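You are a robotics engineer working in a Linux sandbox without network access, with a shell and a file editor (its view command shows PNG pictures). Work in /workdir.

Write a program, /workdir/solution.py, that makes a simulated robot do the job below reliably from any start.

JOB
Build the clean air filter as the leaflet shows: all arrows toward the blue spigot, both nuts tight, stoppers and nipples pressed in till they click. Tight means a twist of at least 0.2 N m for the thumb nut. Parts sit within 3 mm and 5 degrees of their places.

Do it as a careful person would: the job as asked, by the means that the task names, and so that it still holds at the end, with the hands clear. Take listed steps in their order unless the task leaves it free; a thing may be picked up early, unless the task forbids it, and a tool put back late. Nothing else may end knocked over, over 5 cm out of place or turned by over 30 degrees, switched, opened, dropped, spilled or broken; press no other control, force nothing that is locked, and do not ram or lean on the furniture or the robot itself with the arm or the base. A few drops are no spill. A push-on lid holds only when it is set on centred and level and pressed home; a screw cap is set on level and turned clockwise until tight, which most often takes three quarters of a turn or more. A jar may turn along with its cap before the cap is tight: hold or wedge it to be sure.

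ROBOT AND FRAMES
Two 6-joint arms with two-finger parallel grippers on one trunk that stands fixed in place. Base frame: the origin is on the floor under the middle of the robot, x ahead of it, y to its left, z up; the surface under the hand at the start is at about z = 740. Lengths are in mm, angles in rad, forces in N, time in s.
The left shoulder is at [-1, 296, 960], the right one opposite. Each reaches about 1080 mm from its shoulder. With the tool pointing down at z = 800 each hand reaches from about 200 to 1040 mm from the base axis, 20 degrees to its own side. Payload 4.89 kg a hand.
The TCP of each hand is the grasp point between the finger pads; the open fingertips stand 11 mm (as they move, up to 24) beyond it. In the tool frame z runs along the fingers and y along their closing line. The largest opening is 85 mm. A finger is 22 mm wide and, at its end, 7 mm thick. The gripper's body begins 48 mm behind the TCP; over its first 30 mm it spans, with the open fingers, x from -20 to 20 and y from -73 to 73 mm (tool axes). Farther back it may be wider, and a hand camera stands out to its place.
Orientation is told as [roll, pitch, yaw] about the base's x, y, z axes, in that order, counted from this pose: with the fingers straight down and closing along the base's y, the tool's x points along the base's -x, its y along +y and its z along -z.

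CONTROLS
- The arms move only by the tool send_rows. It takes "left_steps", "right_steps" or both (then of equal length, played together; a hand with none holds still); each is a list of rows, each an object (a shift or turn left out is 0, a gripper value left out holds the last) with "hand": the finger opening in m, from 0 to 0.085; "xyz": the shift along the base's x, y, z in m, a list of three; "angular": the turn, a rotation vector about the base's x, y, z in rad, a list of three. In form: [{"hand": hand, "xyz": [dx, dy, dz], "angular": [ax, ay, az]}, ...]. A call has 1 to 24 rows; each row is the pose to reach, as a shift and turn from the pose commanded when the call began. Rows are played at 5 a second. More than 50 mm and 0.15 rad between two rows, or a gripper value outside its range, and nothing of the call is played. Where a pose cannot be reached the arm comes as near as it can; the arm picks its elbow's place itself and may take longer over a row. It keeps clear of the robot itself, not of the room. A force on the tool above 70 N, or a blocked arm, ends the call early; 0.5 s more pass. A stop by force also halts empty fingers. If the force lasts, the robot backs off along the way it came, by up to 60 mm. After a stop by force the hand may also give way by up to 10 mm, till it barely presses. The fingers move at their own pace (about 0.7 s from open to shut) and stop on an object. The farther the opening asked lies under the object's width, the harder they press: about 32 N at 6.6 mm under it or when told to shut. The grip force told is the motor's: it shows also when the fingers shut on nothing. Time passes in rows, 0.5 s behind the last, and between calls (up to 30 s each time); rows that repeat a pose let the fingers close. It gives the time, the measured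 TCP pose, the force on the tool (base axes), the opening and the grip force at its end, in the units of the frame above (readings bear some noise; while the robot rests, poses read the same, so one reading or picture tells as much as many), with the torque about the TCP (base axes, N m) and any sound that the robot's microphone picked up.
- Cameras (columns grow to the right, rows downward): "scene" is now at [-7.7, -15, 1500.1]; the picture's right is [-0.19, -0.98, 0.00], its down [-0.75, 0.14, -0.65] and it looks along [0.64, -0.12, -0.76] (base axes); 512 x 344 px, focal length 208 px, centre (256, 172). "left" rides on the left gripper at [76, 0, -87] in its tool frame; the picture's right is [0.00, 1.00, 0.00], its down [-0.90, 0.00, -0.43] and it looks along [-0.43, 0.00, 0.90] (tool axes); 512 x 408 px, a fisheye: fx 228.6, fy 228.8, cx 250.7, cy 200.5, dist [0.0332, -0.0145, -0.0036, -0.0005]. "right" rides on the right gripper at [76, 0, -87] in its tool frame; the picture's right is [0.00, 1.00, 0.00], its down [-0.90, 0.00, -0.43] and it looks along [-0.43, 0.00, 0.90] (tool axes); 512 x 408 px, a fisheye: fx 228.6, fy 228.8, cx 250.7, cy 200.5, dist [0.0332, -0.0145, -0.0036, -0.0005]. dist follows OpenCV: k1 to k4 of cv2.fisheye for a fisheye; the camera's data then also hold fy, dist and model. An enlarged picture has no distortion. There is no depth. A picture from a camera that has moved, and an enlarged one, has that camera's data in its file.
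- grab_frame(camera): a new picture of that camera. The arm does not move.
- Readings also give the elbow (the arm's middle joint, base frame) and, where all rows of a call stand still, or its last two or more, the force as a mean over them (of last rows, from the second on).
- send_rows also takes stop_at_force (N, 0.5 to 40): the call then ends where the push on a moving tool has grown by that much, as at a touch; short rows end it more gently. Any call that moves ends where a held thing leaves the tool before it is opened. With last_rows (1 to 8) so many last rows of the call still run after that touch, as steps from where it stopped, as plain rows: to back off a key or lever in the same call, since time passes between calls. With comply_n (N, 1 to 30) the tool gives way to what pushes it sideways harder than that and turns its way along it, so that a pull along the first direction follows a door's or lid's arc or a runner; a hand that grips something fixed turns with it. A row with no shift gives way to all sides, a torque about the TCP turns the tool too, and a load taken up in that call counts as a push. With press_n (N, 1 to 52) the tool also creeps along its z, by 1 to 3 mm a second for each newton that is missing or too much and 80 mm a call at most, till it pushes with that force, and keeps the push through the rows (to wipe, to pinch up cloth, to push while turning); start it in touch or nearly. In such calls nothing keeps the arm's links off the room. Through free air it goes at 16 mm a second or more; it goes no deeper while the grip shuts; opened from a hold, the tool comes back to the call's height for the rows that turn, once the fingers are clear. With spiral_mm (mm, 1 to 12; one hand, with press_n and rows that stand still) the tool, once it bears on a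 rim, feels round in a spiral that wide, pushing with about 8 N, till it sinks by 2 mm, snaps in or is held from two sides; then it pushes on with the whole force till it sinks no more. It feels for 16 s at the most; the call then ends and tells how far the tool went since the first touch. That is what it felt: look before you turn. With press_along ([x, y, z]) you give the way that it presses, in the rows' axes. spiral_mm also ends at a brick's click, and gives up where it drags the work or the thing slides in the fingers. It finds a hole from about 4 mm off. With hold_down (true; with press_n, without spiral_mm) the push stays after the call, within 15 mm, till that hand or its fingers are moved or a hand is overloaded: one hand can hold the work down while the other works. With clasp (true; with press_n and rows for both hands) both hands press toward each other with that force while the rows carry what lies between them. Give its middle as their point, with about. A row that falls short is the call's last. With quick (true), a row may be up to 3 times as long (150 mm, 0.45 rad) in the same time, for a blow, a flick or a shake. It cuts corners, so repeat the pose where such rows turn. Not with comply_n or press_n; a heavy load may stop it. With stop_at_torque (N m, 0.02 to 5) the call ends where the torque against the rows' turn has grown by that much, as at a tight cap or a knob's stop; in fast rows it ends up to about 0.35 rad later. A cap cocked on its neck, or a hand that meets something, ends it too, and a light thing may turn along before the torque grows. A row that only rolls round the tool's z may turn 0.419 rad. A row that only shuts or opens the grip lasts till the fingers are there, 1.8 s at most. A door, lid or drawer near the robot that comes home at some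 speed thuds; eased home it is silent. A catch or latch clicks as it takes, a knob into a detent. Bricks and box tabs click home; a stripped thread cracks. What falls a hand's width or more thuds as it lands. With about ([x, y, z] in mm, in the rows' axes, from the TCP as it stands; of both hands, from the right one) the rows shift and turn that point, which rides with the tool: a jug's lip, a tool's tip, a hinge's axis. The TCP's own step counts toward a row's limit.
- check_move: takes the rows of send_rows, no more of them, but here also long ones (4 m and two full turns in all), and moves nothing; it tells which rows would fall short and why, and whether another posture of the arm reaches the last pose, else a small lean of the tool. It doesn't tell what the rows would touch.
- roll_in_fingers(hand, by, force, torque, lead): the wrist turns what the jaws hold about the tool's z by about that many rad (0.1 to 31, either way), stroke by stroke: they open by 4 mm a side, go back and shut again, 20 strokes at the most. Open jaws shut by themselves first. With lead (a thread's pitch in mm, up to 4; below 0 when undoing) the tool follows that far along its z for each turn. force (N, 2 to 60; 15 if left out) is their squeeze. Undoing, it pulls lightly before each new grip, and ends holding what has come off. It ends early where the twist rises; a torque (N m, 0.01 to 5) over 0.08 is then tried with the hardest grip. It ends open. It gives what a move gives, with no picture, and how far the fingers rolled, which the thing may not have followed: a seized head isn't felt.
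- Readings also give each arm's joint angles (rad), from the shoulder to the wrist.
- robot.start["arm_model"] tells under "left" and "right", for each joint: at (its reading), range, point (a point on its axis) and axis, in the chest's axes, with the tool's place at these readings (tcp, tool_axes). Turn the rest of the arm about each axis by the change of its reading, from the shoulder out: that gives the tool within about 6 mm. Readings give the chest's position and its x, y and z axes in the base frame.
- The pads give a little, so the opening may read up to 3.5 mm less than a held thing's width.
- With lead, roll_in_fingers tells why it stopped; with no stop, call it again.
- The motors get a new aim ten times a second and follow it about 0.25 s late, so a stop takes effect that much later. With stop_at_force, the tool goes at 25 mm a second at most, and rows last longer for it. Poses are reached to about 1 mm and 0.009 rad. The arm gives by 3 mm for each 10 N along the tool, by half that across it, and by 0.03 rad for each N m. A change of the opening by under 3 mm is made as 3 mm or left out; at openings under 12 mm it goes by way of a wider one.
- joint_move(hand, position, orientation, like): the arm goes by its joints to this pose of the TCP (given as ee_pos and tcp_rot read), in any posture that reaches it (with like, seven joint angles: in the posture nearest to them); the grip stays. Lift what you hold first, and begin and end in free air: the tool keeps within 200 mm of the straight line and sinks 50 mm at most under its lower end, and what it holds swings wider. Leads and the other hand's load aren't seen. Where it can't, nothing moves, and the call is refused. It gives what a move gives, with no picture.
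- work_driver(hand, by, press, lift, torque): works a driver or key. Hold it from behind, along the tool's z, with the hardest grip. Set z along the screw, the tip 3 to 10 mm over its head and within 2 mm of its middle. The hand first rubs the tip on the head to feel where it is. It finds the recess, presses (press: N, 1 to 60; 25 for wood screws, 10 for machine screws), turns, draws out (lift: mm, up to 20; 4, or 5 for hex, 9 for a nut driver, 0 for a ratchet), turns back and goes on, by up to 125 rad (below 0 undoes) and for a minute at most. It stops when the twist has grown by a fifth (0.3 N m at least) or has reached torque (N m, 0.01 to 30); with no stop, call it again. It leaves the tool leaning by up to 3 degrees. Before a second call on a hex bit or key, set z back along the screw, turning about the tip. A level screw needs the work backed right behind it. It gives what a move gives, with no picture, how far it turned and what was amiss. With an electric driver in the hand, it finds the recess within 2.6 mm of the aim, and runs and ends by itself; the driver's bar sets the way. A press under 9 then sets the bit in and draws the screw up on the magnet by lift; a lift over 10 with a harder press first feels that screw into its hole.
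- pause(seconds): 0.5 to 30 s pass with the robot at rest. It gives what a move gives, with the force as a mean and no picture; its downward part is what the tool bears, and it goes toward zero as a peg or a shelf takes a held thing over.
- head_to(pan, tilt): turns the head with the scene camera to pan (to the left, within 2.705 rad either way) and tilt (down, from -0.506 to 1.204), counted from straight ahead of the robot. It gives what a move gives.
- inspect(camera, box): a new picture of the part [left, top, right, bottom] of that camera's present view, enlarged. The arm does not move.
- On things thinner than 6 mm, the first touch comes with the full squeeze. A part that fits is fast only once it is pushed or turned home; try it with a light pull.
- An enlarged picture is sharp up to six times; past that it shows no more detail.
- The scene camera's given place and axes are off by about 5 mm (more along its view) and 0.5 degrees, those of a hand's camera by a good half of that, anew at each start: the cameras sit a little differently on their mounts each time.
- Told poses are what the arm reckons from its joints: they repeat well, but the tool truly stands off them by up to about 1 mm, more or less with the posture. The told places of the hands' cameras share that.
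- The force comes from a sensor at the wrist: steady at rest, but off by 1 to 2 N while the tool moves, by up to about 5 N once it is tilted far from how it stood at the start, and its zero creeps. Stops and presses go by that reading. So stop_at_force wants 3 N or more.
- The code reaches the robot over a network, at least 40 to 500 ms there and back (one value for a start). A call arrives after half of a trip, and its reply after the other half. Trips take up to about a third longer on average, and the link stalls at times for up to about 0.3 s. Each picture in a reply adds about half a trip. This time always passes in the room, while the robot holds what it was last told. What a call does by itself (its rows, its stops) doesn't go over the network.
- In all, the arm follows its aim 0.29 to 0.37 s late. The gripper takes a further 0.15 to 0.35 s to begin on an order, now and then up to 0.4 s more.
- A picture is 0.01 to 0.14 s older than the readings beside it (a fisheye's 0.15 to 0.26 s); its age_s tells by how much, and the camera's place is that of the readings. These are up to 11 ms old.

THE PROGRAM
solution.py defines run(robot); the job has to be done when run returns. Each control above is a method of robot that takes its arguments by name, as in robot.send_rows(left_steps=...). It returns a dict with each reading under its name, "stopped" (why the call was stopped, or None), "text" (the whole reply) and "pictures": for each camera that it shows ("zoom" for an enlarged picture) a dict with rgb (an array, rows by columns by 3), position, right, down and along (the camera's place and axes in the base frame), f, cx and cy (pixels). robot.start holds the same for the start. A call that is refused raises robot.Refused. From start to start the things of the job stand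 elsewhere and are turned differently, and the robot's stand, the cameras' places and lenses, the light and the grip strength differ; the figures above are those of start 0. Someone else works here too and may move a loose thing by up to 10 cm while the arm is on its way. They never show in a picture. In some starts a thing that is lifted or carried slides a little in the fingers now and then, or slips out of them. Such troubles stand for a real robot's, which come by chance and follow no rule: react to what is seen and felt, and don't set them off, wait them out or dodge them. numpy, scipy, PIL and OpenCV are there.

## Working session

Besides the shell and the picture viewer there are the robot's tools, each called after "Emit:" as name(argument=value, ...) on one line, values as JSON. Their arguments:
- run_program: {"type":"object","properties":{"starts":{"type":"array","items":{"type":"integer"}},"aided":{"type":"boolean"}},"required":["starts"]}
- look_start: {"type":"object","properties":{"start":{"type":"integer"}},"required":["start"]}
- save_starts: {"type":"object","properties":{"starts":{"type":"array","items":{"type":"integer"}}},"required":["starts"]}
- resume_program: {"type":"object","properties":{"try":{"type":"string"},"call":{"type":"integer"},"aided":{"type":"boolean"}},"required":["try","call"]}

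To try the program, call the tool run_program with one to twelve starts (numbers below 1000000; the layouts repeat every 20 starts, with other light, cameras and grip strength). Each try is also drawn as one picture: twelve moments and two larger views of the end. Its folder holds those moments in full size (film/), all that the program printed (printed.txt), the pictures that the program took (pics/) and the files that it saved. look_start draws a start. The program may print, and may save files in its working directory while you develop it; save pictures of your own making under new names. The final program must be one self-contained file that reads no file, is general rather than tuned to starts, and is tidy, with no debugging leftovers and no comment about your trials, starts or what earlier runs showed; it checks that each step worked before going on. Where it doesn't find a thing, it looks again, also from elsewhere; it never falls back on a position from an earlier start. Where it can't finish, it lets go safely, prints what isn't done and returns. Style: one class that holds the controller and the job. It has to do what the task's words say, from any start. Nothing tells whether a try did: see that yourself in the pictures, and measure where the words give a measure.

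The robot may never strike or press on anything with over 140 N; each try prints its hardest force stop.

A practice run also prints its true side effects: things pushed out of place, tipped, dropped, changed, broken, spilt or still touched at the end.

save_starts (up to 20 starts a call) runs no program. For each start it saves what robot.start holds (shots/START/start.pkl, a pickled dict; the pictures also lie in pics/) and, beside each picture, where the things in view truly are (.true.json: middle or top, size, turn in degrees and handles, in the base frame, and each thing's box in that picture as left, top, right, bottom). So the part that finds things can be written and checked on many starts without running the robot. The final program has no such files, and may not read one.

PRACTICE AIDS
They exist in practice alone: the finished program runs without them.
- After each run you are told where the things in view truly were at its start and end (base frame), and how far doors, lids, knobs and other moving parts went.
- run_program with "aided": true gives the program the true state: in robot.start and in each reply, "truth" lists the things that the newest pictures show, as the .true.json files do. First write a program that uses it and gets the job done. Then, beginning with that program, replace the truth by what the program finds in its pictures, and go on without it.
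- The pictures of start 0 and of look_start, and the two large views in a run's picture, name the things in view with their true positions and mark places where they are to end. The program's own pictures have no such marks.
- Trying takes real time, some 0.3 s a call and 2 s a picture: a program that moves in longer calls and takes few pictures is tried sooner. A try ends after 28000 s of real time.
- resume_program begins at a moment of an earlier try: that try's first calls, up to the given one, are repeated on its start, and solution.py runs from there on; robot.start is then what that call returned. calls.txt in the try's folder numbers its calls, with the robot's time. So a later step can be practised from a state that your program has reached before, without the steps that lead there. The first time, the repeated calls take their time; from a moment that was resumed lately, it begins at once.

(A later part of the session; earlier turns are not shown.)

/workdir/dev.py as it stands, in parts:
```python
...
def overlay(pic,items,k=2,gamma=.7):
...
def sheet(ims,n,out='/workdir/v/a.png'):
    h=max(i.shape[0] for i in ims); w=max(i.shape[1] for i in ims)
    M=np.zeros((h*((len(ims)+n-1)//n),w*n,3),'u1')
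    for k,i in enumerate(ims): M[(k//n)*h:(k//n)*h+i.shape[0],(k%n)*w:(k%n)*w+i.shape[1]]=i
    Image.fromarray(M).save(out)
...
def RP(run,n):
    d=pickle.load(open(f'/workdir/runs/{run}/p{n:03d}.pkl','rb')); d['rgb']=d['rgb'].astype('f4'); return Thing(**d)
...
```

Emit:
run_program(starts=[0,25,48,72,96,118,1,10], aided=true)

```text
start 0: the program ran to its end; ended at 1183 s after 474 calls; force stops 0; side effects: none; picture: runs/011_start0/film.png
truly, at the start (base frame, mm): filter housing middle [715.0, -126.0, 783.0], turned -90.0 degrees; mesh guard middle [809.0, -261.0, 770.0], turned -28.0 degrees; coarse cartridge middle [790.0, 159.0, 770.0], turned 138.0 degrees; medium cartridge middle [588.0, -523.0, 770.0], turned 95.0 degrees; fine cartridge middle [784.0, 252.0, 770.0], turned -85.0 degrees; carbon cartridge middle [615.0, -404.0, 770.0], turned -173.0 degrees; absolute cartridge middle [513.0, 101.0, 770.0], turned -88.0 degrees; safety cartridge middle [674.0, -450.0, 770.0], turned 40.0 degrees; flow straightener middle [629.0, 106.0, 770.0], turned -12.0 degrees; housing cover middle [514.0, -121.0, 755.0], turned -92.0 degrees; blanking stopper middle [487.0, -370.0, 748.0], turned -51.0 degrees; blanking stopper middle [874.0, -410.0, 748.0], turned -24.0 degrees; pressure nipple middle [547.0, -402.0, 748.0], turned 82.0 degrees; pressure nipple middle [610.0, 245.0, 748.0], turned 55.0 degrees; blanking stopper middle [504.0, -434.0, 748.0], turned -75.0 degrees; thumb nut middle [434.0, -132.0, 747.0], turned -75.0 degrees
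truly, at the end (base frame, mm): filter housing middle [715.0, -126.0, 783.0], turned -90.0 degrees; mesh guard middle [715.0, 7.0, 778.0], turned -90.0 degrees; coarse cartridge middle [715.0, -31.0, 778.0], turned -90.0 degrees; medium cartridge middle [715.0, -69.0, 778.0], turned -90.0 degrees; fine cartridge middle [714.0, -106.0, 778.0], turned -90.0 degrees; carbon cartridge middle [715.0, -145.0, 778.0], turned -90.0 degrees; absolute cartridge middle [714.0, -183.0, 778.0], turned -90.0 degrees; safety cartridge middle [715.0, -221.0, 778.0], turned -90.0 degrees; flow straightener middle [715.0, -259.0, 778.0], turned -90.0 degrees; housing cover middle [715.0, -126.0, 824.0], turned -90.0 degrees; blanking stopper middle [430.0, -367.0, 748.0], turned -60.0 degrees; blanking stopper middle [715.0, -12.0, 820.0], turned 146.0 degrees; pressure nipple middle [547.0, -402.0, 748.0], turned 82.0 degrees; pressure nipple middle [610.0, 245.0, 748.0], turned 55.0 degrees; blanking stopper middle [504.0, -434.0, 748.0], turned -75.0 degrees; thumb nut middle [715.0, 51.0, 824.0], turned -148.0 degrees
safety cartridge: it slipped out of the fingers
stopper: the fingers did not close on it
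stopper: it does not stand in its hole
stopper: it does not stand in its hole
stopper: it does not stand in its hole
stopper: it would not go in
stopper: it does not stand in its hole
stopper: it does not stand in its hole
stopper: it does not stand in its hole
stopper: it does not stand in its hole
stopper: it does not stand in its hole
stopper: it does not stand in its hole
stopper: it does not stand in its hole
stopper: it does not stand in its hole
stopper: it does not stand in its hole
gave up on the stopper
Not done: stopper, stopper, red nipple, blue nipple

start 25: the program ran to its end; ended at 1030 s after 425 calls; force stops 0; side effects: none; picture: runs/011_start25/film.png
truly, at the start (base frame, mm): filter housing middle [707.0, -141.0, 783.0], turned -92.0 degrees; mesh guard middle [824.0, -526.0, 770.0], turned -164.0 degrees; coarse cartridge middle [611.0, 232.0, 770.0], turned -135.0 degrees; medium cartridge middle [683.0, -494.0, 770.0], turned 85.0 degrees; fine cartridge middle [526.0, 149.0, 770.0], turned 101.0 degrees; carbon cartridge middle [556.0, -352.0, 770.0], turned -101.0 degrees; absolute cartridge middle [586.0, 90.0, 770.0], turned 167.0 degrees; safety cartridge middle [591.0, -280.0, 770.0], turned 126.0 degrees; flow straightener middle [721.0, 300.0, 770.0], turned 133.0 degrees; housing cover middle [500.0, -130.0, 755.0], turned -90.0 degrees; blanking stopper middle [806.0, -315.0, 748.0], turned -52.0 degrees; blanking stopper middle [528.0, -408.0, 748.0], turned 112.0 degrees; pressure nipple middle [718.0, -410.0, 748.0], turned 64.0 degrees; pressure nipple middle [476.0, 106.0, 748.0], turned -42.0 degrees; blanking stopper middle [658.0, -392.0, 748.0], turned 174.0 degrees; thumb nut middle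 [429.0, 18.0, 747.0], turned -10.0 degrees
truly, at the end (base frame, mm): filter housing middle [707.0, -140.0, 783.0], turned -92.0 degrees; mesh guard middle [712.0, -7.0, 778.0], turned -92.0 degrees; coarse cartridge middle [711.0, -45.0, 778.0], turned -92.0 degrees; medium cartridge middle [709.0, -83.0, 778.0], turned -92.0 degrees; fine cartridge middle [707.0, -121.0, 778.0], turned -92.0 degrees; carbon cartridge middle [706.0, -159.0, 778.0], turned -92.0 degrees; absolute cartridge middle [704.0, -197.0, 778.0], turned -92.0 degrees; safety cartridge middle [703.0, -235.0, 778.0], turned -92.0 degrees; flow straightener middle [702.0, -273.0, 778.0], turned -92.0 degrees; housing cover middle [707.0, -140.0, 824.0], turned -92.0 degrees; blanking stopper middle [711.0, -26.0, 820.0], turned -43.0 degrees; blanking stopper middle [530.0, -406.0, 748.0], turned 22.0 degrees; pressure nipple middle [718.0, -410.0, 748.0], turned 64.0 degrees; pressure nipple middle [476.0, 106.0, 748.0], turned -42.0 degrees; blanking stopper middle [710.0, -64.0, 820.0], turned 155.0 degrees; thumb nut middle [714.0, 37.0, 824.0], turned -73.0 degrees
thumb nut: the fingers did not close on it
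stopper: it has slid too far in the fingers
stopper: it does not stand in its hole
stopper: it does not stand in its hole
stopper: it does not stand in its hole
stopper: it does not stand in its hole
stopper: it does not stand in its hole
stopper: it does not stand in its hole
stopper: it does not stand in its hole
stopper: it does not stand in its hole
stopper: it does not stand in its hole
gave up on the stopper
Not done: stopper, red nipple, blue nipple

start 48: the program ran to its end; ended at 1268 s after 458 calls; force stops 0; side effects: none; picture: runs/011_start48/film.png
truly, at the start (base frame, mm): filter housing middle [738.0, -147.0, 783.0], turned -89.0 degrees; mesh guard middle [483.0, -224.0, 770.0], turned 158.0 degrees; coarse cartridge middle [516.0, 181.0, 770.0], turned -41.0 degrees; medium cartridge middle [639.0, -528.0, 770.0], turned 67.0 degrees; fine cartridge middle [796.0, 116.0, 770.0], turned -139.0 degrees; carbon cartridge middle [862.0, -464.0, 770.0], turned 57.0 degrees; absolute cartridge middle [589.0, 187.0, 770.0], turned -106.0 degrees; safety cartridge middle [737.0, -555.0, 770.0], turned 119.0 degrees; flow straightener middle [684.0, 154.0, 770.0], turned -78.0 degrees; housing cover middle [550.0, -130.0, 755.0], turned -90.0 degrees; blanking stopper middle [809.0, -396.0, 748.0], turned 50.0 degrees; blanking stopper middle [733.0, 112.0, 748.0], turned -68.0 degrees; pressure nipple middle [477.0, -88.0, 748.0], turned 133.0 degrees; pressure nipple middle [829.0, -33.0, 748.0], turned 92.0 degrees; blanking stopper middle [568.0, -357.0, 748.0], turned -33.0 degrees; thumb nut middle [707.0, 253.0, 747.0], turned -177.0 degrees
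truly, at the end (base frame, mm): filter housing middle [738.0, -147.0, 783.0], turned -89.0 degrees; mesh guard middle [736.0, -14.0, 778.0], turned -89.0 degrees; coarse cartridge middle [736.0, -52.0, 778.0], turned -89.0 degrees; medium cartridge middle [737.0, -90.0, 778.0], turned -89.0 degrees; fine cartridge middle [737.0, -129.0, 778.0], turned -89.0 degrees; carbon cartridge middle [738.0, -167.0, 778.0], turned -89.0 degrees; absolute cartridge middle [739.0, -204.0, 778.0], turned -89.0 degrees; safety cartridge middle [740.0, -243.0, 778.0], turned -89.0 degrees; flow straightener middle [740.0, -281.0, 778.0], turned -89.0 degrees; housing cover middle [738.0, -148.0, 824.0], turned -89.0 degrees; blanking stopper middle [809.0, -396.0, 748.0], turned 50.0 degrees; blanking stopper middle [716.0, 162.0, 748.0], turned 30.0 degrees; pressure nipple middle [477.0, -88.0, 748.0], turned 133.0 degrees; pressure nipple middle [829.0, -33.0, 748.0], turned 92.0 degrees; blanking stopper middle [568.0, -357.0, 748.0], turned -33.0 degrees; thumb nut middle [741.0, -324.0, 824.0], turned 54.0 degrees
stopper: it has slid too far in the fingers
stopper: it has slid too far in the fingers
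stopper: it has slid too far in the fingers
stopper: it does not stand in its hole
stopper: it has slid too far in the fingers
stopper: it does not stand in its hole
stopper: it has slid too far in the fingers
stopper: it does not stand in its hole
stopper: it has slid too far in the fingers
stopper: the fingers did not close on it
gave up on the stopper
Not done: stopper, stopper, stopper, red nipple, blue nipple

start 72: the program ran to its end; ended at 1851 s after 1184 calls; force stops 0; side effects: none; picture: runs/011_start72/film.png
truly, at the start (base frame, mm): filter housing middle [600.0, -180.0, 783.0], turned -90.0 degrees; mesh guard middle [618.0, -610.0, 770.0], turned -156.0 degrees; coarse cartridge middle [576.0, 249.0, 770.0], turned 3.0 degrees; medium cartridge middle [662.0, -513.0, 770.0], turned -170.0 degrees; fine cartridge middle [710.0, 37.0, 770.0], turned 65.0 degrees; carbon cartridge middle [549.0, -474.0, 770.0], turned -125.0 degrees; absolute cartridge middle [734.0, 104.0, 770.0], turned -14.0 degrees; safety cartridge middle [420.0, -531.0, 770.0], turned -64.0 degrees; flow straightener middle [446.0, 7.0, 770.0], turned -90.0 degrees; housing cover middle [402.0, -262.0, 755.0], turned 88.0 degrees; blanking stopper middle [331.0, -219.0, 748.0], turned -164.0 degrees; blanking stopper middle [530.0, -360.0, 748.0], turned -70.0 degrees; pressure nipple middle [726.0, -452.0, 748.0], turned 66.0 degrees; pressure nipple middle [532.0, -135.0, 748.0], turned 48.0 degrees; blanking stopper middle [471.0, -459.0, 748.0], turned -64.0 degrees; thumb nut middle [707.0, -138.0, 747.0], turned 175.0 degrees
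truly, at the end (base frame, mm): filter housing middle [600.0, -180.0, 783.0], turned -90.0 degrees; mesh guard middle [600.0, -47.0, 778.0], turned -90.0 degrees; coarse cartridge middle [600.0, -85.0, 778.0], turned -90.0 degrees; medium cartridge middle [610.0, -267.0, 778.0], turned 166.0 degrees; fine cartridge middle [600.0, -161.0, 778.0], turned -90.0 degrees; carbon cartridge middle [600.0, -199.0, 778.0], turned -90.0 degrees; absolute cartridge middle [605.0, -202.0, 817.0], turned -180.0 degrees; safety cartridge middle [420.0, -531.0, 770.0], turned -64.0 degrees; flow straightener middle [446.0, 7.0, 770.0], turned -90.0 degrees; housing cover middle [402.0, -262.0, 755.0], turned 88.0 degrees; blanking stopper middle [331.0, -219.0, 748.0], turned -164.0 degrees; blanking stopper middle [530.0, -360.0, 748.0], turned -70.0 degrees; pressure nipple middle [726.0, -452.0, 748.0], turned 66.0 degrees; pressure nipple middle [532.0, -135.0, 748.0], turned 48.0 degrees; blanking stopper middle [471.0, -459.0, 748.0], turned -64.0 degrees; thumb nut middle [707.0, -138.0, 747.0], turned 175.0 degrees
medium cartridge: stopped in row 15 (right hand): the held thing left the tool; the commanded pose is now the measured one
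medium cartridge: it was not found
medium cartridge: it was not found
fine cartridge: stopped in row 13 (right hand): the held thing left the tool; the commanded pose is now the measured one
absolute cartridge: it would not go in
absolute cartridge: it would not go in
absolute cartridge: it would not go in
absolute cartridge: it would not go in
absolute cartridge: it would not go in
absolute cartridge: it would not go in
absolute cartridge: it would not go in
absolute cartridge: it would not go in
absolute cartridge: it would not go in
absolute cartridge: it would not go in
gave up on the absolute cartridge
Not done: absolute cartridge, safety cartridge, flow straightener, cover, thumb nut, thumb nut, stopper, stopper, stopper, red nipple, blue nipple

start 96: the program ran to its end; ended at 1226 s after 655 calls; force stops 0; side effects: none; picture: runs/011_start96/film.png
truly, at the start (base frame, mm): filter housing middle [700.0, -80.0, 783.0], turned -90.0 degrees; mesh guard middle [709.0, -452.0, 770.0], turned -17.0 degrees; coarse cartridge middle [592.0, 128.0, 770.0], turned 157.0 degrees; medium cartridge middle [781.0, -105.0, 770.0], turned -176.0 degrees; fine cartridge middle [452.0, 261.0, 770.0], turned -28.0 degrees; carbon cartridge middle [592.0, -445.0, 770.0], turned -154.0 degrees; absolute cartridge middle [529.0, 203.0, 770.0], turned -47.0 degrees; safety cartridge middle [772.0, -382.0, 770.0], turned 164.0 degrees; flow straightener middle [745.0, 208.0, 770.0], turned -171.0 degrees; housing cover middle [482.0, -97.0, 755.0], turned -95.0 degrees; blanking stopper middle [696.0, 182.0, 748.0], turned -115.0 degrees; blanking stopper middle [787.0, 35.0, 748.0], turned -40.0 degrees; pressure nipple middle [556.0, -107.0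, 748.0], turned 111.0 degrees; pressure nipple middle [627.0, 5.0, 748.0], turned -123.0 degrees; blanking stopper middle [659.0, -422.0, 748.0], turned -20.0 degrees; thumb nut middle [697.0, 374.0, 747.0], turned -146.0 degrees
truly, at the end (base frame, mm): filter housing middle [700.0, -80.0, 783.0], turned -90.0 degrees; mesh guard middle [700.0, 53.0, 778.0], turned -90.0 degrees; coarse cartridge middle [700.0, 15.0, 778.0], turned -90.0 degrees; medium cartridge middle [692.0, -73.0, 817.0], turned -180.0 degrees; fine cartridge middle [613.0, 60.0, 756.0], turned -65.0 degrees; carbon cartridge middle [592.0, -445.0, 770.0], turned -154.0 degrees; absolute cartridge middle [529.0, 203.0, 770.0], turned -47.0 degrees; safety cartridge middle [772.0, -382.0, 770.0], turned 164.0 degrees; flow straightener middle [745.0, 208.0, 770.0], turned -171.0 degrees; housing cover middle [482.0, -97.0, 755.0], turned -95.0 degrees; blanking stopper middle [696.0, 182.0, 748.0], turned -115.0 degrees; blanking stopper middle [787.0, 35.0, 748.0], turned -40.0 degrees; pressure nipple middle [556.0, -107.0, 748.0], turned 111.0 degrees; pressure nipple middle [620.0, 23.0, 748.0], turned -142.0 degrees; blanking stopper middle [659.0, -422.0, 748.0], turned -20.0 degrees; thumb nut middle [697.0, 374.0, 747.0], turned -146.0 degrees
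medium cartridge: stopped in row 16 (right hand): the held thing left the tool; the commanded pose is now the measured one
medium cartridge: it was not found
medium cartridge: it was not found
medium cartridge: it was not found
fine cartridge: it has slid too far in the fingers
fine cartridge: it has slid too far in the fingers
fine cartridge: it is not seen between the fingers
fine cartridge: it has slid too far in the fingers
fine cartridge: it has slid too far in the fingers
fine cartridge: it is not seen between the fingers
fine cartridge: it has slid too far in the fingers
fine cartridge: it is not seen between the fingers
fine cartridge: it is not seen between the fingers
fine cartridge: it has slid too far in the fingers
gave up on the fine cartridge
Not done: fine cartridge, carbon cartridge, absolute cartridge, safety cartridge, flow straightener, cover, thumb nut, thumb nut, stopper, stopper, stopper, red nipple, blue nipple

start 118: the program ran to its end; ended at 1134 s after 412 calls; force stops 0; side effects: none; picture: runs/011_start118/film.png
truly, at the start (base frame, mm): filter housing middle [750.0, -80.0, 783.0], turned -90.0 degrees; mesh guard middle [649.0, -249.0, 770.0], turned 58.0 degrees; coarse cartridge middle [708.0, 209.0, 770.0], turned -121.0 degrees; medium cartridge middle [666.0, -455.0, 770.0], turned 40.0 degrees; fine cartridge middle [621.0, 152.0, 770.0], turned -14.0 degrees; carbon cartridge middle [928.0, -365.0, 770.0], turned -94.0 degrees; absolute cartridge middle [857.0, 341.0, 770.0], turned 38.0 degrees; safety cartridge middle [905.0, -483.0, 770.0], turned 107.0 degrees; flow straightener middle [844.0, 114.0, 770.0], turned 40.0 degrees; housing cover middle [558.0, -111.0, 755.0], turned -90.0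 degrees; blanking stopper middle [677.0, -132.0, 748.0], turned 1.0 degrees; blanking stopper middle [727.0, -365.0, 748.0], turned -7.0 degrees; pressure nipple middle [603.0, -440.0, 748.0], turned 73.0 degrees; pressure nipple middle [810.0, 216.0, 748.0], turned -57.0 degrees; blanking stopper middle [484.0, -82.0, 748.0], turned -39.0 degrees; thumb nut middle [488.0, 239.0, 747.0], turned -158.0 degrees
truly, at the end (base frame, mm): filter housing middle [750.0, -80.0, 783.0], turned -90.0 degrees; mesh guard middle [750.0, 53.0, 778.0], turned -91.0 degrees; coarse cartridge middle [750.0, 15.0, 778.0], turned -90.0 degrees; medium cartridge middle [750.0, -23.0, 778.0], turned -90.0 degrees; fine cartridge middle [750.0, -61.0, 778.0], turned -91.0 degrees; carbon cartridge middle [750.0, -99.0, 778.0], turned -90.0 degrees; absolute cartridge middle [750.0, -136.0, 778.0], turned -91.0 degrees; safety cartridge middle [749.0, -174.0, 778.0], turned -90.0 degrees; flow straightener middle [749.0, -212.0, 778.0], turned -90.0 degrees; housing cover middle [750.0, -79.0, 824.0], turned -90.0 degrees; blanking stopper middle [677.0, -132.0, 748.0], turned 1.0 degrees; blanking stopper middle [727.0, -365.0, 748.0], turned -7.0 degrees; pressure nipple middle [603.0, -440.0, 748.0], turned 73.0 degrees; pressure nipple middle [810.0, 216.0, 748.0], turned -57.0 degrees; blanking stopper middle [484.0, -82.0, 748.0], turned -39.0 degrees; thumb nut middle [749.0, -257.0, 824.0], turned 107.0 degrees
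stopper: no way to take it was found
stopper: it does not stand in its hole
stopper: no way to take it was found
stopper: it does not stand in its hole
stopper: no way to take it was found
stopper: it does not stand in its hole
stopper: no way to take it was found
stopper: it does not stand in its hole
stopper: no way to take it was found
stopper: it does not stand in its hole
gave up on the stopper
Not done: stopper, stopper, stopper, red nipple, blue nipple

start 1: the program ran to its end; ended at 985 s after 393 calls; force stops 0; side effects: none; picture: runs/011_start1/film.png
truly, at the start (base frame, mm): filter housing middle [700.0, -80.0, 783.0], turned -90.0 degrees; mesh guard middle [631.0, -330.0, 770.0], turned -114.0 degrees; coarse cartridge middle [461.0, 252.0, 770.0], turned -173.0 degrees; medium cartridge middle [716.0, -344.0, 770.0], turned -152.0 degrees; fine cartridge middle [784.0, 69.0, 770.0], turned 25.0 degrees; carbon cartridge middle [747.0, -445.0, 770.0], turned -143.0 degrees; absolute cartridge middle [597.0, 153.0, 770.0], turned -119.0 degrees; safety cartridge middle [573.0, -517.0, 770.0], turned 85.0 degrees; flow straightener middle [805.0, 224.0, 770.0], turned 66.0 degrees; housing cover middle [505.0, -96.0, 755.0], turned -91.0 degrees; blanking stopper middle [583.0, -404.0, 748.0], turned 154.0 degrees; blanking stopper middle [632.0, 51.0, 748.0], turned 20.0 degrees; pressure nipple middle [741.0, 199.0, 748.0], turned -123.0 degrees; pressure nipple middle [790.0, -57.0, 748.0], turned 77.0 degrees; blanking stopper middle [429.0, -137.0, 748.0], turned -85.0 degrees; thumb nut middle [878.0, 183.0, 747.0], turned -68.0 degrees
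truly, at the end (base frame, mm): filter housing middle [699.0, -80.0, 783.0], turned -90.0 degrees; mesh guard middle [699.0, 53.0, 778.0], turned -90.0 degrees; coarse cartridge middle [699.0, 15.0, 778.0], turned -90.0 degrees; medium cartridge middle [699.0, -23.0, 778.0], turned -90.0 degrees; fine cartridge middle [699.0, -61.0, 778.0], turned -90.0 degrees; carbon cartridge middle [699.0, -99.0, 778.0], turned -90.0 degrees; absolute cartridge middle [700.0, -137.0, 778.0], turned -90.0 degrees; safety cartridge middle [699.0, -175.0, 778.0], turned -90.0 degrees; flow straightener middle [700.0, -213.0, 778.0], turned -90.0 degrees; housing cover middle [699.0, -79.0, 824.0], turned -90.0 degrees; blanking stopper middle [699.0, -3.0, 820.0], turned 170.0 degrees; blanking stopper middle [699.0, 35.0, 820.0], turned -50.0 degrees; pressure nipple middle [741.0, 199.0, 748.0], turned -123.0 degrees; pressure nipple middle [790.0, -57.0, 748.0], turned 77.0 degrees; blanking stopper middle [482.0, -193.0, 748.0], turned 12.0 degrees; thumb nut middle [699.0, 97.0, 824.0], turned -136.0 degrees
stopper: the fingers did not close on it
stopper: it does not stand in its hole
stopper: it is no longer where it was
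stopper: it does not stand in its hole
stopper: it does not stand in its hole
stopper: it does not stand in its hole
stopper: it does not stand in its hole
stopper: it does not stand in its hole
stopper: it does not stand in its hole
stopper: it does not stand in its hole
stopper: it does not stand in its hole
stopper: it does not stand in its hole
gave up on the stopper
Not done: stopper, red nipple, blue nipple

start 10: the program ran to its end; ended at 1069 s after 401 calls; force stops 0; side effects: none; picture: runs/011_start10/film.png
truly, at the start (base frame, mm): filter housing middle [639.0, -86.0, 783.0], turned -92.0 degrees; mesh guard middle [441.0, -417.0, 770.0], turned 51.0 degrees; coarse cartridge middle [690.0, 208.0, 770.0], turned -124.0 degrees; medium cartridge middle [809.0, -345.0, 770.0], turned 107.0 degrees; fine cartridge middle [549.0, 183.0, 770.0], turned -65.0 degrees; carbon cartridge middle [768.0, -267.0, 770.0], turned 174.0 degrees; absolute cartridge middle [735.0, 5.0, 770.0], turned -117.0 degrees; safety cartridge middle [633.0, -473.0, 770.0], turned -175.0 degrees; flow straightener middle [454.0, 180.0, 770.0], turned 115.0 degrees; housing cover middle [430.0, -119.0, 755.0], turned 98.0 degrees; blanking stopper middle [476.0, 311.0, 748.0], turned 164.0 degrees; blanking stopper middle [533.0, -261.0, 748.0], turned -42.0 degrees; pressure nipple middle [428.0, 116.0, 748.0], turned 66.0 degrees; pressure nipple middle [733.0, 78.0, 748.0], turned -147.0 degrees; blanking stopper middle [630.0, -343.0, 748.0], turned -21.0 degrees; thumb nut middle [761.0, -151.0, 747.0], turned 78.0 degrees
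truly, at the end (base frame, mm): filter housing middle [639.0, -86.0, 783.0], turned -92.0 degrees; mesh guard middle [643.0, 47.0, 778.0], turned -92.0 degrees; coarse cartridge middle [641.0, 9.0, 778.0], turned -91.0 degrees; medium cartridge middle [641.0, -29.0, 778.0], turned -92.0 degrees; fine cartridge middle [639.0, -67.0, 778.0], turned -92.0 degrees; carbon cartridge middle [638.0, -106.0, 778.0], turned -91.0 degrees; absolute cartridge middle [637.0, -143.0, 778.0], turned -91.0 degrees; safety cartridge middle [636.0, -181.0, 778.0], turned -92.0 degrees; flow straightener middle [635.0, -219.0, 778.0], turned -91.0 degrees; housing cover middle [639.0, -87.0, 824.0], turned -91.0 degrees; blanking stopper middle [476.0, 311.0, 748.0], turned 164.0 degrees; blanking stopper middle [642.0, 27.0, 820.0], turned -50.0 degrees; pressure nipple middle [428.0, 116.0, 748.0], turned 66.0 degrees; pressure nipple middle [733.0, 78.0, 748.0], turned -147.0 degrees; blanking stopper middle [641.0, -11.0, 820.0], turned -160.0 degrees; thumb nut middle [644.0, 91.0, 824.0], turned 32.0 degrees
stopper: it is no longer where it was
stopper: it does not stand in its hole
stopper: it did not click
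stopper: it does not stand in its hole
stopper: it does not stand in its hole
stopper: it does not stand in its hole
stopper: it does not stand in its hole
stopper: it is no longer where it was
stopper: it does not stand in its hole
stopper: it is no longer where it was
gave up on the stopper
Not done: stopper, red nipple, blue nipple
```

```bash
cd /workdir; for s in 0 25 48 72 96 118 1 10; do echo "== $s $(stat -c '%y' runs/011_start$s/p001.pkl | cut -c12-19) $(stat -c '%y' runs/011_start$s/log.txt | cut -c12-19)"; grep -h calibrated runs/011_start$s/log.txt | cut -c1-100; done; grep -n -B7 -A6 "slipped" runs/011_start0/log.txt | cut -c1-200
```

```text
== 0 02:01:31 02:26:22
calibrated left [1.46 0.41 0.28] [ 0.03  0.26 -0.04] (714.2,-125.8,808.1) yaw -90.0 up [0. 0. 1.] (5
calibrated right [ 1.39 -1.42  2.59] [-0.01 -0.19  0.27] (715.3,-126.8,808.1) yaw -90.4 up [0. 0. 1.
== 25 02:01:40 02:22:25
calibrated left [ 0.52 -0.18 -1.63] [ 0.06 -0.28  0.32] (707.7,-139.2,808.1) yaw -92.6 up [0. 0. 1.]
calibrated right [ 1.33 -0.61  1.11] [-0.05  0.19  0.07] (706.1,-140.4,808.1) yaw -92.3 up [0. 0. 1.
== 48 02:00:44 02:26:38
calibrated left [-0.81  0.32  4.09] [0.57 0.08 0.45] (738.8,-147.1,808.1) yaw -89.0 up [0. 0. 1.] (6
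calibrated right [-2.85  0.51  9.1 ] [-0.01 -0.02  0.18] (738.3,-147.1,808.1) yaw -89.3 up [0. 0. 1.
== 72 02:00:43 02:36:01
calibrated left [-1.33 -1.58  0.01] [-0.23 -0.25 -0.18] (600.4,-180.0,808.0) yaw -90.2 up [0. 0. 1.]
calibrated right [ 1.16 -3.19 -0.85] [ 0.01 -0.22 -0.2 ] (600.2,-179.5,808.1) yaw -90.1 up [0. 0. 1.
== 96 02:01:39 02:23:43
calibrated left [-2.78 -0.57  3.09] [-0.02 -0.44  0.02] (699.5,-79.5,808.1) yaw -90.1 up [0. 0. 1.] 
calibrated right [-3.07 -0.96 -1.12] [0.28 0.26 0.34] (699.9,-79.9,808.2) yaw -89.9 up [0. 0. 1.] (5
== 118 02:00:49 02:24:24
calibrated left [-0.13 -0.86 -3.13] [0.32 0.07 0.01] (749.8,-80.7,808.0) yaw -90.1 up [0. 0. 1.] (64
calibrated right [1.16 0.11 6.09] [ 0.18 -0.16  0.1 ] (750.6,-79.9,808.1) yaw -90.2 up [0. 0. 1.] (6
== 1 02:00:48 02:21:56
calibrated left [ 1.58 -1.36 -2.75] [-0.28 -0.2   0.19] (699.2,-80.2,808.0) yaw -90.1 up [0. 0. 1.] 
calibrated right [ 2.48  1.01 -0.69] [0.29 0.02 0.  ] (699.1,-80.8,808.0) yaw -90.3 up [0. 0. 1.] (5
== 10 02:01:30 02:23:32
calibrated left [ 3.08 -3.69 -2.31] [ 0.27 -0.43  0.09] (639.4,-87.1,808.0) yaw -91.8 up [0. 0. 1.] 
calibrated right [-3.17 -0.5  -6.24] [0.04 0.16 0.03] (640.0,-85.9,808.1) yaw -91.9 up [0. 0. 1.] (5
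52-  [47] #157 t314 grip cartridge 0.89 d [-0.08 -0.82  0.86] r [-0.48  0.25  0.25] 
53-  [47] #161 t323 insert cartridge -0.93 d [ 0.2  -0.1  -0.93] r [-0.04  0.02  0.14] F [-0.8, 0.5, 2.5] z 812.7
54-  [48] #164 t327 seated cartridge 0.88 d [-0.2  -0.05 -0.15] r [ 0.    0.   -0.17] 
55-PLAN safety cartridge at [ 674.43 -450.85] right w16 o30 tilt 0 cam low cost 2.3 direct 0.4s #164
56-  [49] #166 t333 confirm cartridge 0.82 d [-0.56  1.01  0.  ] r [0.   0.   0.03] 
57-  [49] #169 t339 grasp cartridge 16.10 d [ 0.33 -0.26 -0.7 ] r [-0.07  0.09  0.13] 
58-   #170 t340.7 send_rows ['stopped in row 3 (right hand): the held thing left the tool; the commanded pose is now the measured one']
59:TROUBLE [50] #171 t340.7 safety cartridge: it slipped out of the fingers; tool (673.7,-449.8,834.8) yaw -49.9 up [-0. -0. -1.] w 0.0
60-  [51] #174 t345 seat housing 0.87 d [0.58 0.26 0.  ] r [0.   0.   0.03] 
61-  [52] #175 t345 seated cartridge 0.35 d [-0.1  -0.11  0.09] r [ 0.    0.   -0.03] 
62-SURVEY t 348.6 [53] cover 514,-122 1.00; flow st 631,106 0.89; safety  677,-447 0.86; stopper 504,-437 0.83; red nip 544,-412 0.78; stopper 875,-412 0.77; stopper 488,-372 0.74; thumb n 606,-340 0.
63-PLAN safety cartridge at [ 677.2 -446.9] right w16 o30 tilt 0 cam low cost 2.3 direct 0.5s #177
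64-  [54] #179 t354 confirm cartridge 0.80 d [ 0.1  -0.11  0.  ] r [ 0.    0.   -0.18] 
65-  [54] #182 t360 grasp cartridge 16.10 d [ 0.59  0.41 -0.2 ] r [-0.18  0.22  0.09] 
```

```bash
cd /workdir && grep -B5 -A3 "TROUBLE.*left the tool" runs/011_start72/log.txt runs/011_start96/log.txt -h | cut -c1-230; echo; for s in 0 25 48 72 96 118 1 10; do echo -n "$s: "; grep -h " grip " runs/011_start$s/log.txt | python -c "
import sys,re
for l in sys.stdin:
    m=re.search(r'\[(\d+)\].*grip (\w+) (\S+) d \[(.*?)\] r \[(.*?)\]',l); d=list(map(float,m[4].split())); r=list(map(float,m[5].split()))
    if max(map(abs,d))>3 or max(map(abs,r))>4 or float(m[3])<.55: print(f'[{m[1]}]{m[2][:4]} {m[3]} d({d[0]:.0f},{d[2]:.0f}) r{r[1]:.0f};',end=' ')
print()"; done
```

```text
  [30] #85 t178 seated cartridge 0.95 d [-0.09  0.33 -0.1 ] r [0.   0.   0.13] 
PLAN medium cartridge at [ 663.05 -512.26] right w16 o30 tilt 0 cam low cost 1.9 direct 0.4s #85
  [31] #87 t183 confirm cartridge 0.77 d [-0.4   0.11  0.  ] r [0.   0.   0.47] 
  [31] #90 t189 grasp cartridge 16.10 d [-0.35 -0.35  0.  ] r [0.   0.   0.32] 
   #92 t194.1 send_rows ['stopped in row 15 (right hand): the held thing left the tool; the commanded pose is now the measured one']
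TROUBLE [32] #93 t194.1 medium cartridge: stopped in row 15 (right hand): the held thing left the tool; the commanded pose is now the measured one; tool (605.8,-156.6,926.3) yaw 173.1 up [-0.  0. -1.] w 0.0
  [33] #96 t198 seat housing 0.79 d [0.26 0.11 0.  ] r [ 0.    0.   -0.03] 
  [34] #97 t198 seated cartridge 0.34 d [-0.22 -1.83  0.07] r [ 0.    0.   -0.04] 
SURVEY t 346.1 [60] cover 402,-262 1.00; flow st 447,7 0.92; carbon  549,-474 0.92; fine ca 711,38 0.90; safety  420,-530 0.86; absolut 735,105 0.78; thumb n 707,-139 0.86; stopper 472,-461 0.84; red nip 722,-461 0.78; stopper 533
--
  [93] #219 t504 seated cartridge 0.37 d [-0.09 -0.24  0.17] r [ 0.    0.   -0.16] 
PLAN fine cartridge at [710.52  38.16] right w16 o30 tilt 0 cam low cost 2.2 direct 0.5s #219
  [94] #221 t509 confirm cartridge 0.83 d [-0.2  -0.61  0.  ] r [0.   0.   0.54] 
  [94] #224 t516 grasp cartridge 16.10 d [0.38 0.65 0.7 ] r [-0.28 -0.19  0.33] 
   #226 t520.4 send_rows ['heard: thud', 'stopped in row 13 (right hand): the held thing left the tool; the commanded pose is now the measured one']
TROUBLE [95] #227 t520.4 fine cartridge: stopped in row 13 (right hand): the held thing left the tool; the commanded pose is now the measured one; tool (664.7,-45.4,927.0) yaw -88.1 up [ 0.  0. -1.] w 0.0
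  [96] #230 t524 seat housing 0.80 d [ 0.16 -0.21  0.  ] r [0.  0.  0.1] 
  [97] #231 t524 seated cartridge 0.33 d [-0.01 -0.06  0.15] r [ 0.    0.   -0.08] 
SURVEY t 527.5 [98] cover 402,-262 1.00; flow st 447,7 0.92; carbon  549,-474 0.92; safety  419,-529 0.87; absolut 735,105 0.81; fine ca 676,-24 0.78; thumb n 707,-139 0.86; stopper 472,-461 0.84; stopper 531,-362 0.80; red nip 72
--
  [31] #82 t164 seated cartridge 0.93 d [-0.03  0.11 -0.11] r [ 0.    0.   -0.16] 
PLAN medium cartridge at [ 781.04 -105.53] right w16 o30 tilt 0 cam low cost 2.1 direct 0.6s #82
  [32] #84 t170 confirm cartridge 0.82 d [0.04 0.37 0.  ] r [0.   0.   0.01] 
  [32] #89 t179 grasp cartridge 16.00 d [-0.08  0.67 -0.3 ] r [-0.3   0.21 -0.01] 
   #91 t183.8 send_rows ['stopped in row 16 (right hand): the held thing left the tool; the commanded pose is now the measured one']
TROUBLE [33] #92 t183.8 medium cartridge: stopped in row 16 (right hand): the held thing left the tool; the commanded pose is now the measured one; tool (699.1,-23.2,927.3) yaw 179.6 up [ 0.   -0.01 -1.  ] w 0.0
  [34] #95 t187 seat housing 0.77 d [0.24 0.21 0.  ] r [0.   0.   0.01] 
  [35] #96 t187 seated cartridge 0.30 d [-0.19  0.59  0.06] r [0.   0.   0.36] 
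SURVEY t 336.0 [61] cover 483,-97 1.00; flow st 744,209 0.93; safety  772,-382 0.91; carbon  593,-445 0.87; fine ca 451,262 0.84; absolut 528,204 0.77; thumb n 717,-378 0.85; stopper 662,-422 0.83; stopper 789,34 0.80; red nip 560

0: [60]cart 0.92 d(-1,8) r1; 
25: 
48: 
72: [29]cart 0.90 d(-0,5) r0; [101]cart 0.88 d(-0,6) r0; [152]cart 0.92 d(-0,4) r-0; [212]cart 0.93 d(-1,5) r-0; [239]cart 0.90 d(-1,5) r-0; [246]cart 0.92 d(-0,7) r-1; [281]cart 0.88 d(-0,5) r-0; [291]cart 0.92 d(-0,7) r-0; 
96: [26]cart 0.92 d(-1,5) r2; [128]cart 0.95 d(0,-9) r2; [130]cart 0.93 d(-0,-9) r2; [132]cart 0.94 d(-2,-22) r2; [141]cart 0.93 d(0,-11) r2; [143]cart 0.89 d(-0,-15) r2; [145]cart 0.95 d(-1,4) r0; [150]cart 0.92 d(0,5) r0; [152]cart 0.93 d(0,-12) r2; [154]cart 0.37 d(4,13) r-7; [156]cart 0.40 d(-1,-15) r4; [163]cart 0.94 d(-0,-13) r1; [165]cart 0.84 d(-0,-12) r3; [174]cart 0.90 d(-0,-20) r2; [176]cart 0.90 d(-1,-18) r2; [185]cart 0.95 d(-0,-21) r2; [187]cart 0.39 d(-0,-2) r1; [189]cart 0.98 d(-2,-19) r2; [196]cart 0.94 d(-1,-18) r2; [198]cart 0.91 d(-1,-14) r2; [207]cart 0.38 d(1,-1) r1; [209]cart 0.81 d(-1,-16) r3; [214]cart 0.94 d(0,6) r1; [216]cart 0.40 d(1,-12) r9; [218]cart 0.44 d(-1,-15) r3; [226]cart 0.92 d(-0,-15) r2; [228]cart 0.87 d(-1,-12) r3; 
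118: 
1: [86]stop 0.68 d(-1,1) r5; 
10: [33]cart 0.85 d(1,6) r1; [49]cart 0.89 d(-1,5) r-2; 
```

```bash
cd /workdir && cat > t6.py <<'E'
from dev import *
ims=[]
for r,n in (('72',33),('72',36),('72',290),('96',34),('96',35),('96',228)):
    p=RP('011_start'+r,n); im=overlay(p,[],1); ims.append(cv2.resize(im,None,fx=512/im.shape[1],fy=512/im.shape[1]))
sheet(ims,3)
E
python t6.py; for s in 0 25 48 118 1 10; do echo "== $s"; sed -n '/PLAN stopper/,$p' runs/011_start$s/log.txt | grep -v "^SURVEY\| seat cover" | head -$([ $s = 118 ] && echo 2 || echo 24) | cut -c1-150; done
```

```text
== 0
PLAN stopper at [ 488.24 -371.78] right w16 o30 tilt 40 cam low cost 0.5 direct 0.6s #263
  [74] #266 t896 confirm stopper 0.66 d [ 0.21 -0.25  0.  ] r [-0.    0.   -0.28] 
  [74] #271 t907 grasp stopper 0.00 d [0.26 0.04 0.14] r [-0.3  -0.07 -0.17] 
TROUBLE [75] #273 t908.2 stopper: the fingers did not close on it; tool (475.1,-354.9,766.6) yaw 128.5 up [ 0.4  -0.51 -0.76] w 29.9
  [77] #277 t914 seated stopper 0.47 d [ 1.13 -1.46 -0.01] r [0. 0. 0.] 
  [78] #279 t918 seated stopper 0.27 d [ 0.05  0.04 -0.01] r [ 0.  0. -0.] 
TROUBLE [79] #280 t917.8 stopper: it does not stand in its hole; tool (716.2,-13.1,894.8) yaw -150.8 up [-0.  0. -1.] w 0.0
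  [81] #284 t922 seated stopper 0.36 d [2.06 1.6  0.  ] r [ 0.  0. -0.] 
  [82] #286 t924 seated stopper 0.25 d [0.39 0.34 0.  ] r [ 0.  0. -0.] 
TROUBLE [83] #287 t924.5 stopper: it does not stand in its hole; tool (714.8,-12.9,895.8) yaw -150.3 up [ 0.01  0.01 -1.  ] w 0.0
  [85] #291 t928 seated stopper 0.42 d [1.45 1.19 0.  ] r [0. 0. 0.] 
  [86] #293 t930 seated stopper 0.26 d [ 0.41  0.2  -0.  ] r [ 0.  0. -0.] 
TROUBLE [87] #294 t930.5 stopper: it does not stand in its hole; tool (714.4,-13.1,895.6) yaw -150.6 up [ 0.  0. -1.] w 0.0
  [89] #298 t934 seated stopper 0.29 d [ 1.43  0.9  -0.  ] r [0. 0. 0.] 
PLAN stopper at [ 875.44 -411.84] right w16 o30 tilt 40 cam high cost 1.1 direct 0.3s #300
  [91] #303 t947 confirm stopper 0.64 d [ 2.65 -0.07  0.  ] r [0.  0.  3.3] 
  [91] #306 t954 grasp stopper 16.10 d [-0.24 -0.33 -0.36] r [0.17 0.37 0.21] 
  [93] #311 t964 grip stopper 0.73 d [-1.21 -0.41 -0.14] r [ 0.05  1.05 -0.07] 
  [93] #316 t972 insert stopper -0.15 d [-0.34 -0.01 -0.15] r [ 0.02 -0.21 -0.12] F [0.6, 1.7, 4.2] z 840.5
  [94] #320 t979 seated stopper 0.78 d [-0.11 -0.19 -0.04] r [0. 0. 0.] 
   #322 t984.4 send_rows ['heard: snap']
  [94] #322 t984 press stopper 1.00 d [ 0.08 -0.58 -0.28] r [ 0.    0.   -0.24] F [-2.2, 0.3, 4.9] z 854.8
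PLAN stopper at [ 434.4  -365.06] left w16 o30 tilt 40 cam high cost 2.2 direct 0.3s #323
  [95] #327 t1000 confirm stopper 0.72 d [0.95 1.04 0.  ] r [0.   0.   0.24] 
== 25
PLAN stopper at [ 806.28 -316.87] right w16 o30 tilt 0 cam low cost 0.7 relay [460.61 -81.52] 5.7s #268
  [75] #270 t808 confirm stopper 0.63 d [ 0.01 -0.02  0.  ] r [ 0.   -0.   -0.31] 
  [75] #274 t816 grasp stopper 16.10 d [-0.15  0.23 -0.1 ] r [-0.3  -0.08 -0.15] 
  [76] #277 t822 grip stopper 0.76 d [-1.77  0.52 -0.03] r [0.   0.3  0.07] 
PLAN stopper at [460.61 -81.52] right w16 o30 tilt 40 cam low cost 0.4 direct 0.6s #283
  [77] #285 t836 confirm stopper 0.64 d [-1.27 -1.55  0.  ] r [ 0.  -0.  -0.1] 
  [77] #290 t845 grasp stopper 16.10 d [-0.26 -0.3  -0.66] r [ 0.01  0.18 -0.16] 
  [79] #294 t852 grip stopper 0.82 d [-0.81 -0.04  2.06] r [0.05 0.73 0.05] 
  [79] #298 t857 insert stopper -2.62 d [ 0.17 -0.03 -2.62] r [0.05 0.4  0.32] F [0.3, 1.4, 5.6] z 841.9
  [80] #302 t864 seated stopper 0.77 d [ 0.46 -0.63 -0.02] r [ 0.  0. -0.] 
   #304 t868.9 send_rows ['heard: snap']
  [80] #304 t869 press stopper 1.00 d [ 0.63 -0.6  -0.69] r [ 0.39 -0.12 -0.03] F [-1.5, -0.8, 3.3] z 854.4
PLAN stopper at [ 653.79 -390.58] right w16 o30 tilt 30 cam low cost 4.0 relay [460.61 -81.52] 5.8s #305
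  [81] #307 t879 confirm stopper 0.59 d [-0.44 -0.79  0.  ] r [-0.    0.    0.76] 
  [81] #311 t887 grasp stopper 16.10 d [-0.23 -0.26  0.12] r [ 0.14  0.37 -0.32] 
  [82] #314 t893 grip stopper 0.72 d [-1.42  0.27  1.59] r [-0.    2.68 -0.  ] 
PLAN stopper at [460.61 -81.52] right w16 o30 tilt 40 cam high cost 0.1 direct 0.6s #320
  [83] #322 t908 confirm stopper 0.66 d [-3.49  2.9   0.  ] r [-0.    0.    0.12] 
PLAN stopper at [457.12 -78.62] right w16 o30 tilt 40 cam high cost 0.1 direct 0.5s #322
  [84] #324 t911 confirm stopper 0.63 d [-0.08 -0.07  0.  ] r [-0.   -0.    0.07] 
  [84] #327 t918 grasp stopper 15.60 d [ 0.15 -0.32 -0.16] r [ 0.15 -0.02  0.23] 
  [86] #331 t924 grip stopper 0.73 d [-0.65 -0.04  1.23] r [-0.04 -0.78  0.05] 
  [86] #335 t930 insert stopper 2.43 d [ 1.11 -0.06  2.43] r [ 0.16 -0.32 -0.35] F [0.7, 0.6, -0.9] z 844.8
  [87] #339 t935 seated stopper 0.77 d [ 1.15  0.14 -0.  ] r [0. 0. 0.] 
== 48
PLAN stopper at [734.56 109.98] right w16 o30 tilt 15 cam high cost 3.0 direct 0.3s #286
  [74] #288 t944 confirm stopper 0.57 d [-0.24 -0.41  0.  ] r [0.   0.   0.27] 
  [74] #292 t954 grasp stopper 16.00 d [-0.55  0.18 -0.03] r [ 0.03  0.19 -0.21] 
  [76] #297 t963 grip stopper 0.74 d [-0.95  1.42  1.36] r [-0.02  1.61  0.1 ] 
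TROUBLE [77] #298 t962.9 stopper: it has slid too far in the fingers; tool (694.1,-26.4,968.1) yaw 171.1 up [ 0.95 -0.15 -0.26] w 16.0
  [78] #302 t973 grip stopper 0.63 d [-0.66 -0.68  1.24] r [ 0.02  0.04 -0.11] 
  [80] #310 t987 seated stopper 0.33 d [ 0.25 -1.03 -0.06] r [0. 0. 0.] 
PLAN stopper at [734.32 109.57] right w16 o30 tilt 15 cam high cost 3.0 direct 0.3s #310
  [81] #312 t991 confirm stopper 0.57 d [3.17 0.16 0.  ] r [-0.    0.   -0.47] 
  [81] #316 t1001 grasp stopper 15.70 d [ 0.17 -0.03 -0.23] r [ 0.24 -0.02 -0.07] 
  [83] #321 t1010 grip stopper 0.77 d [-0.8   0.25  0.59] r [ 0.01  1.49 -0.03] 
TROUBLE [84] #322 t1009.8 stopper: it has slid too far in the fingers; tool (692.9,-26.8,968.2) yaw 170.9 up [ 0.95 -0.17 -0.26] w 15.7
  [85] #326 t1020 grip stopper 0.73 d [-0.65 -0.08  1.03] r [ 0.    0.05 -0.01] 
  [87] #333 t1033 seated stopper 0.35 d [ 0.28 -1.13 -0.07] r [0. 0. 0.] 
PLAN stopper at [737.49 109.73] right w16 o30 tilt 15 cam high cost 3.0 direct 0.3s #333
  [88] #335 t1037 confirm stopper 0.52 d [ 0.72 -0.29  0.  ] r [ 0.    0.   -0.04] 
  [88] #338 t1045 grasp stopper 16.00 d [ 0.04 -0.74 -0.43] r [-0.22  0.21 -0.02] 
  [90] #343 t1054 grip stopper 0.75 d [-0.15  1.11  1.05] r [-0.01  1.51  0.03] 
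TROUBLE [91] #344 t1054.1 stopper: it has slid too far in the fingers; tool (693.5,-25.4,967.9) yaw 170.0 up [ 0.95 -0.15 -0.27] w 16.0
  [92] #348 t1064 grip stopper 0.72 d [-1.26 -0.37  0.74] r [-0.   -0.    0.01] 
  [94] #355 t1077 seated stopper 0.39 d [ 0.32 -1.05 -0.06] r [0. 0. 0.] 
  [95] #357 t1081 seated stopper 0.24 d [-0.24  0.47 -0.  ] r [ 0.  0. -0.] 
TROUBLE [96] #358 t1081.0 stopper: it does not stand in its hole; tool (736.3,-33.4,895.5) yaw -149.5 up [-0.  0. -1.] w 0.0
  [98] #362 t1085 seated stopper 0.24 d [-1.72 -0.65 -0.01] r [0. 0. 0.] 
== 118
PLAN stopper at [ 679.84 -132.69] right w16.0 o30.0 tilt 0 cam low cost 3.7 relay [514.18  42.02] 8.7s #272
  [72] #274 t851 confirm stopper 0.64 d [-13.18   0.26   0.  ] r [   1.61 -179.99   -0.  ] 
== 1
PLAN stopper at [633.89  51.62] right w16 o30 tilt 40 cam low cost 0.3 direct 0.5s #254
  [70] #256 t795 confirm stopper 0.66 d [-0.69 -0.45  0.  ] r [-0.   -0.   -0.19] 
  [70] #259 t802 grasp stopper 16.10 d [ 0.49 -0.14 -0.06] r [ 0.3  -0.31  0.16] 
  [72] #263 t809 grip stopper 0.82 d [-0.79 -0.43  1.78] r [-0.08  0.48 -0.09] 
  [72] #266 t813 insert stopper -2.29 d [-0.07  0.65 -2.29] r [ 0.21 -0.02 -0.1 ] F [-3.5, 1.3, 7.3] z 841.1
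  [73] #270 t821 seated stopper 0.78 d [ 0.3   0.33 -0.02] r [0. 0. 0.] 
   #272 t825.7 send_rows ['heard: snap']
  [73] #272 t826 press stopper 1.00 d [-0.45  0.61 -0.53] r [ 0.28 -0.5   0.16] F [-6.7, -0.8, 26.8] z 854.5
PLAN stopper at [ 428.23 -140.33] right w16 o30 tilt 40 cam high cost 0.3 direct 0.4s #273
  [74] #275 t832 confirm stopper 0.52 d [ 0.49 -0.47  0.  ] r [ 0.   -0.    0.37] 
  [74] #278 t839 grasp stopper 0.00 d [ 0.17 -0.68  0.04] r [ 0.    0.09 -0.01] 
TROUBLE [75] #280 t840.8 stopper: the fingers did not close on it; tool (427.1,-119.7,766.5) yaw -85.2 up [ 0.05 -0.64 -0.77] w 29.9
  [77] #284 t846 seated stopper 0.46 d [ 0.51  1.67 -0.01] r [0. 0. 0.] 
  [78] #286 t849 seated stopper 0.22 d [ 0.73  0.02 -0.  ] r [0. 0. 0.] 
TROUBLE [79] #287 t848.9 stopper: it does not stand in its hole; tool (697.5,-3.3,894.8) yaw -150.6 up [ 0.  0. -1.] w 0.0
  [81] #291 t852 seated stopper 0.27 d [-0.83  0.68 -0.  ] r [0. 0. 0.] 
PLAN stopper at [ 579.93 -402.18] right w16 o30 tilt 0 cam low cost 0.3 relay [462.33 -99.43] 6.4s #291
  [82] #293 t862 confirm stopper 0.59 d [-1.07 -0.49  0.  ] r [ 0.    0.   -2.57] 
  [82] #296 t870 grasp stopper 15.60 d [ 0.27 -0.03 -0.6 ] r [ 0.36 -0.17 -0.18] 
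  [83] #299 t875 grip stopper 0.69 d [-0.99  0.6   0.94] r [-0.    1.37  0.04] 
PLAN stopper at [462.33 -99.43] right w16 o30 tilt 40 cam high cost 0.1 direct 0.8s #305
  [84] #307 t890 confirm stopper 0.61 d [-1.84  0.74  0.  ] r [-0.   -0.   -0.63] 
  [84] #310 t897 grasp stopper 16.10 d [ 0.09  0.01 -1.06] r [ 0.01 -0.01  0.14] 
  [86] #314 t903 grip stopper 0.68 d [-0.79 -0.47  0.96] r [ 0.13  4.85 -0.16] 
== 10
PLAN stopper at [ 536.07 -262.97] right w16 o30 tilt 40 cam low cost 0.6 direct 0.7s #242
  [67] #244 t824 confirm stopper 0.63 d [-0.06 -0.3   0.  ] r [-0.   -0.   -0.07] 
  [67] #247 t831 grasp stopper 15.90 d [-0.3  -0.68 -0.16] r [ 0.41 -0.14  0.14] 
  [69] #252 t839 grip stopper 0.73 d [-0.6  -0.26  1.23] r [-0.09  0.73 -0.1 ] 
  [69] #257 t846 insert stopper -1.60 d [-0.31  0.67 -1.6 ] r [-0.    0.1   0.24] F [-0.6, 0.7, 1.6] z 841.6
  [70] #261 t853 seated stopper 0.75 d [ 0.98 -0.48 -0.04] r [ 0.  0. -0.] 
   #263 t858.6 send_rows ['heard: snap']
  [70] #263 t859 press stopper 1.00 d [0.62 0.18 0.5 ] r [0.05 0.03 0.09] F [-0.3, 0.0, 2.7] z 855.6
PLAN stopper at [ 634.   -344.45] right w22 o36 tilt 0 cam low cost 5.8 relay [419.   -98.17] 6.9s #264
  [71] #266 t870 confirm stopper 0.59 d [ 0.09 -0.39  0.  ] r [ 0.   -0.   -0.61] 
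  [71] #271 t880 grasp stopper 21.50 d [0.51 0.06 0.2 ] r [ 0.12 -0.17  0.2 ] 
  [72] #274 t886 grip stopper 0.81 d [-1.2  -0.86  1.48] r [0.03 0.18 0.03] 
PLAN stopper at [419.   -98.17] right w16 o30 tilt 40 cam high cost 0.3 direct 0.9s #279
  [73] #282 t904 confirm stopper 0.52 d [ 2.04 -0.68  0.  ] r [ 0.   -0.    0.22] 
  [73] #285 t912 grasp stopper 15.50 d [-0.05  0.39 -0.36] r [ 0.01 -0.13 -0.1 ] 
  [75] #289 t918 grip stopper 0.75 d [-1.31  0.08  1.7 ] r [-0.    0.67  0.  ] 
  [75] #292 t923 insert stopper 2.70 d [0.34 0.48 2.7 ] r [ 0.01 -0.02 -0.27] F [1.1, 0.4, 1.1] z 844.9
  [77] #295 t925 grip stopper 0.72 d [-0.58 -0.19  0.55] r [ 0.02 -0.64 -0.02] 
  [77] #298 t930 insert stopper -0.74 d [ 1.35  0.28 -0.74] r [ 0.13 -0.02 -0.14] F [0.9, 0.1, 1.5] z 841.6
  [78] #302 t936 seated stopper 0.76 d [-1.02  0.27 -0.09] r [ 0.  0. -0.] 
   #304 t941.3 send_rows ['heard: snap']
  [78] #304 t941 press stopper 1.00 d [0.7 0.1 0.5] r [-0.04 -0.28 -0.18] F [-0.3, 0.0, 2.6] z 855.6
PLAN stopper at [ 337.78 -321.31] right w16 o30 tilt 40 cam high cost 0.3 direct 0.2s #305
  [79] #307 t947 confirm stopper 0.40 d [-1.5   2.81  0.  ] r [  0.    -0.   -13.05] 
```

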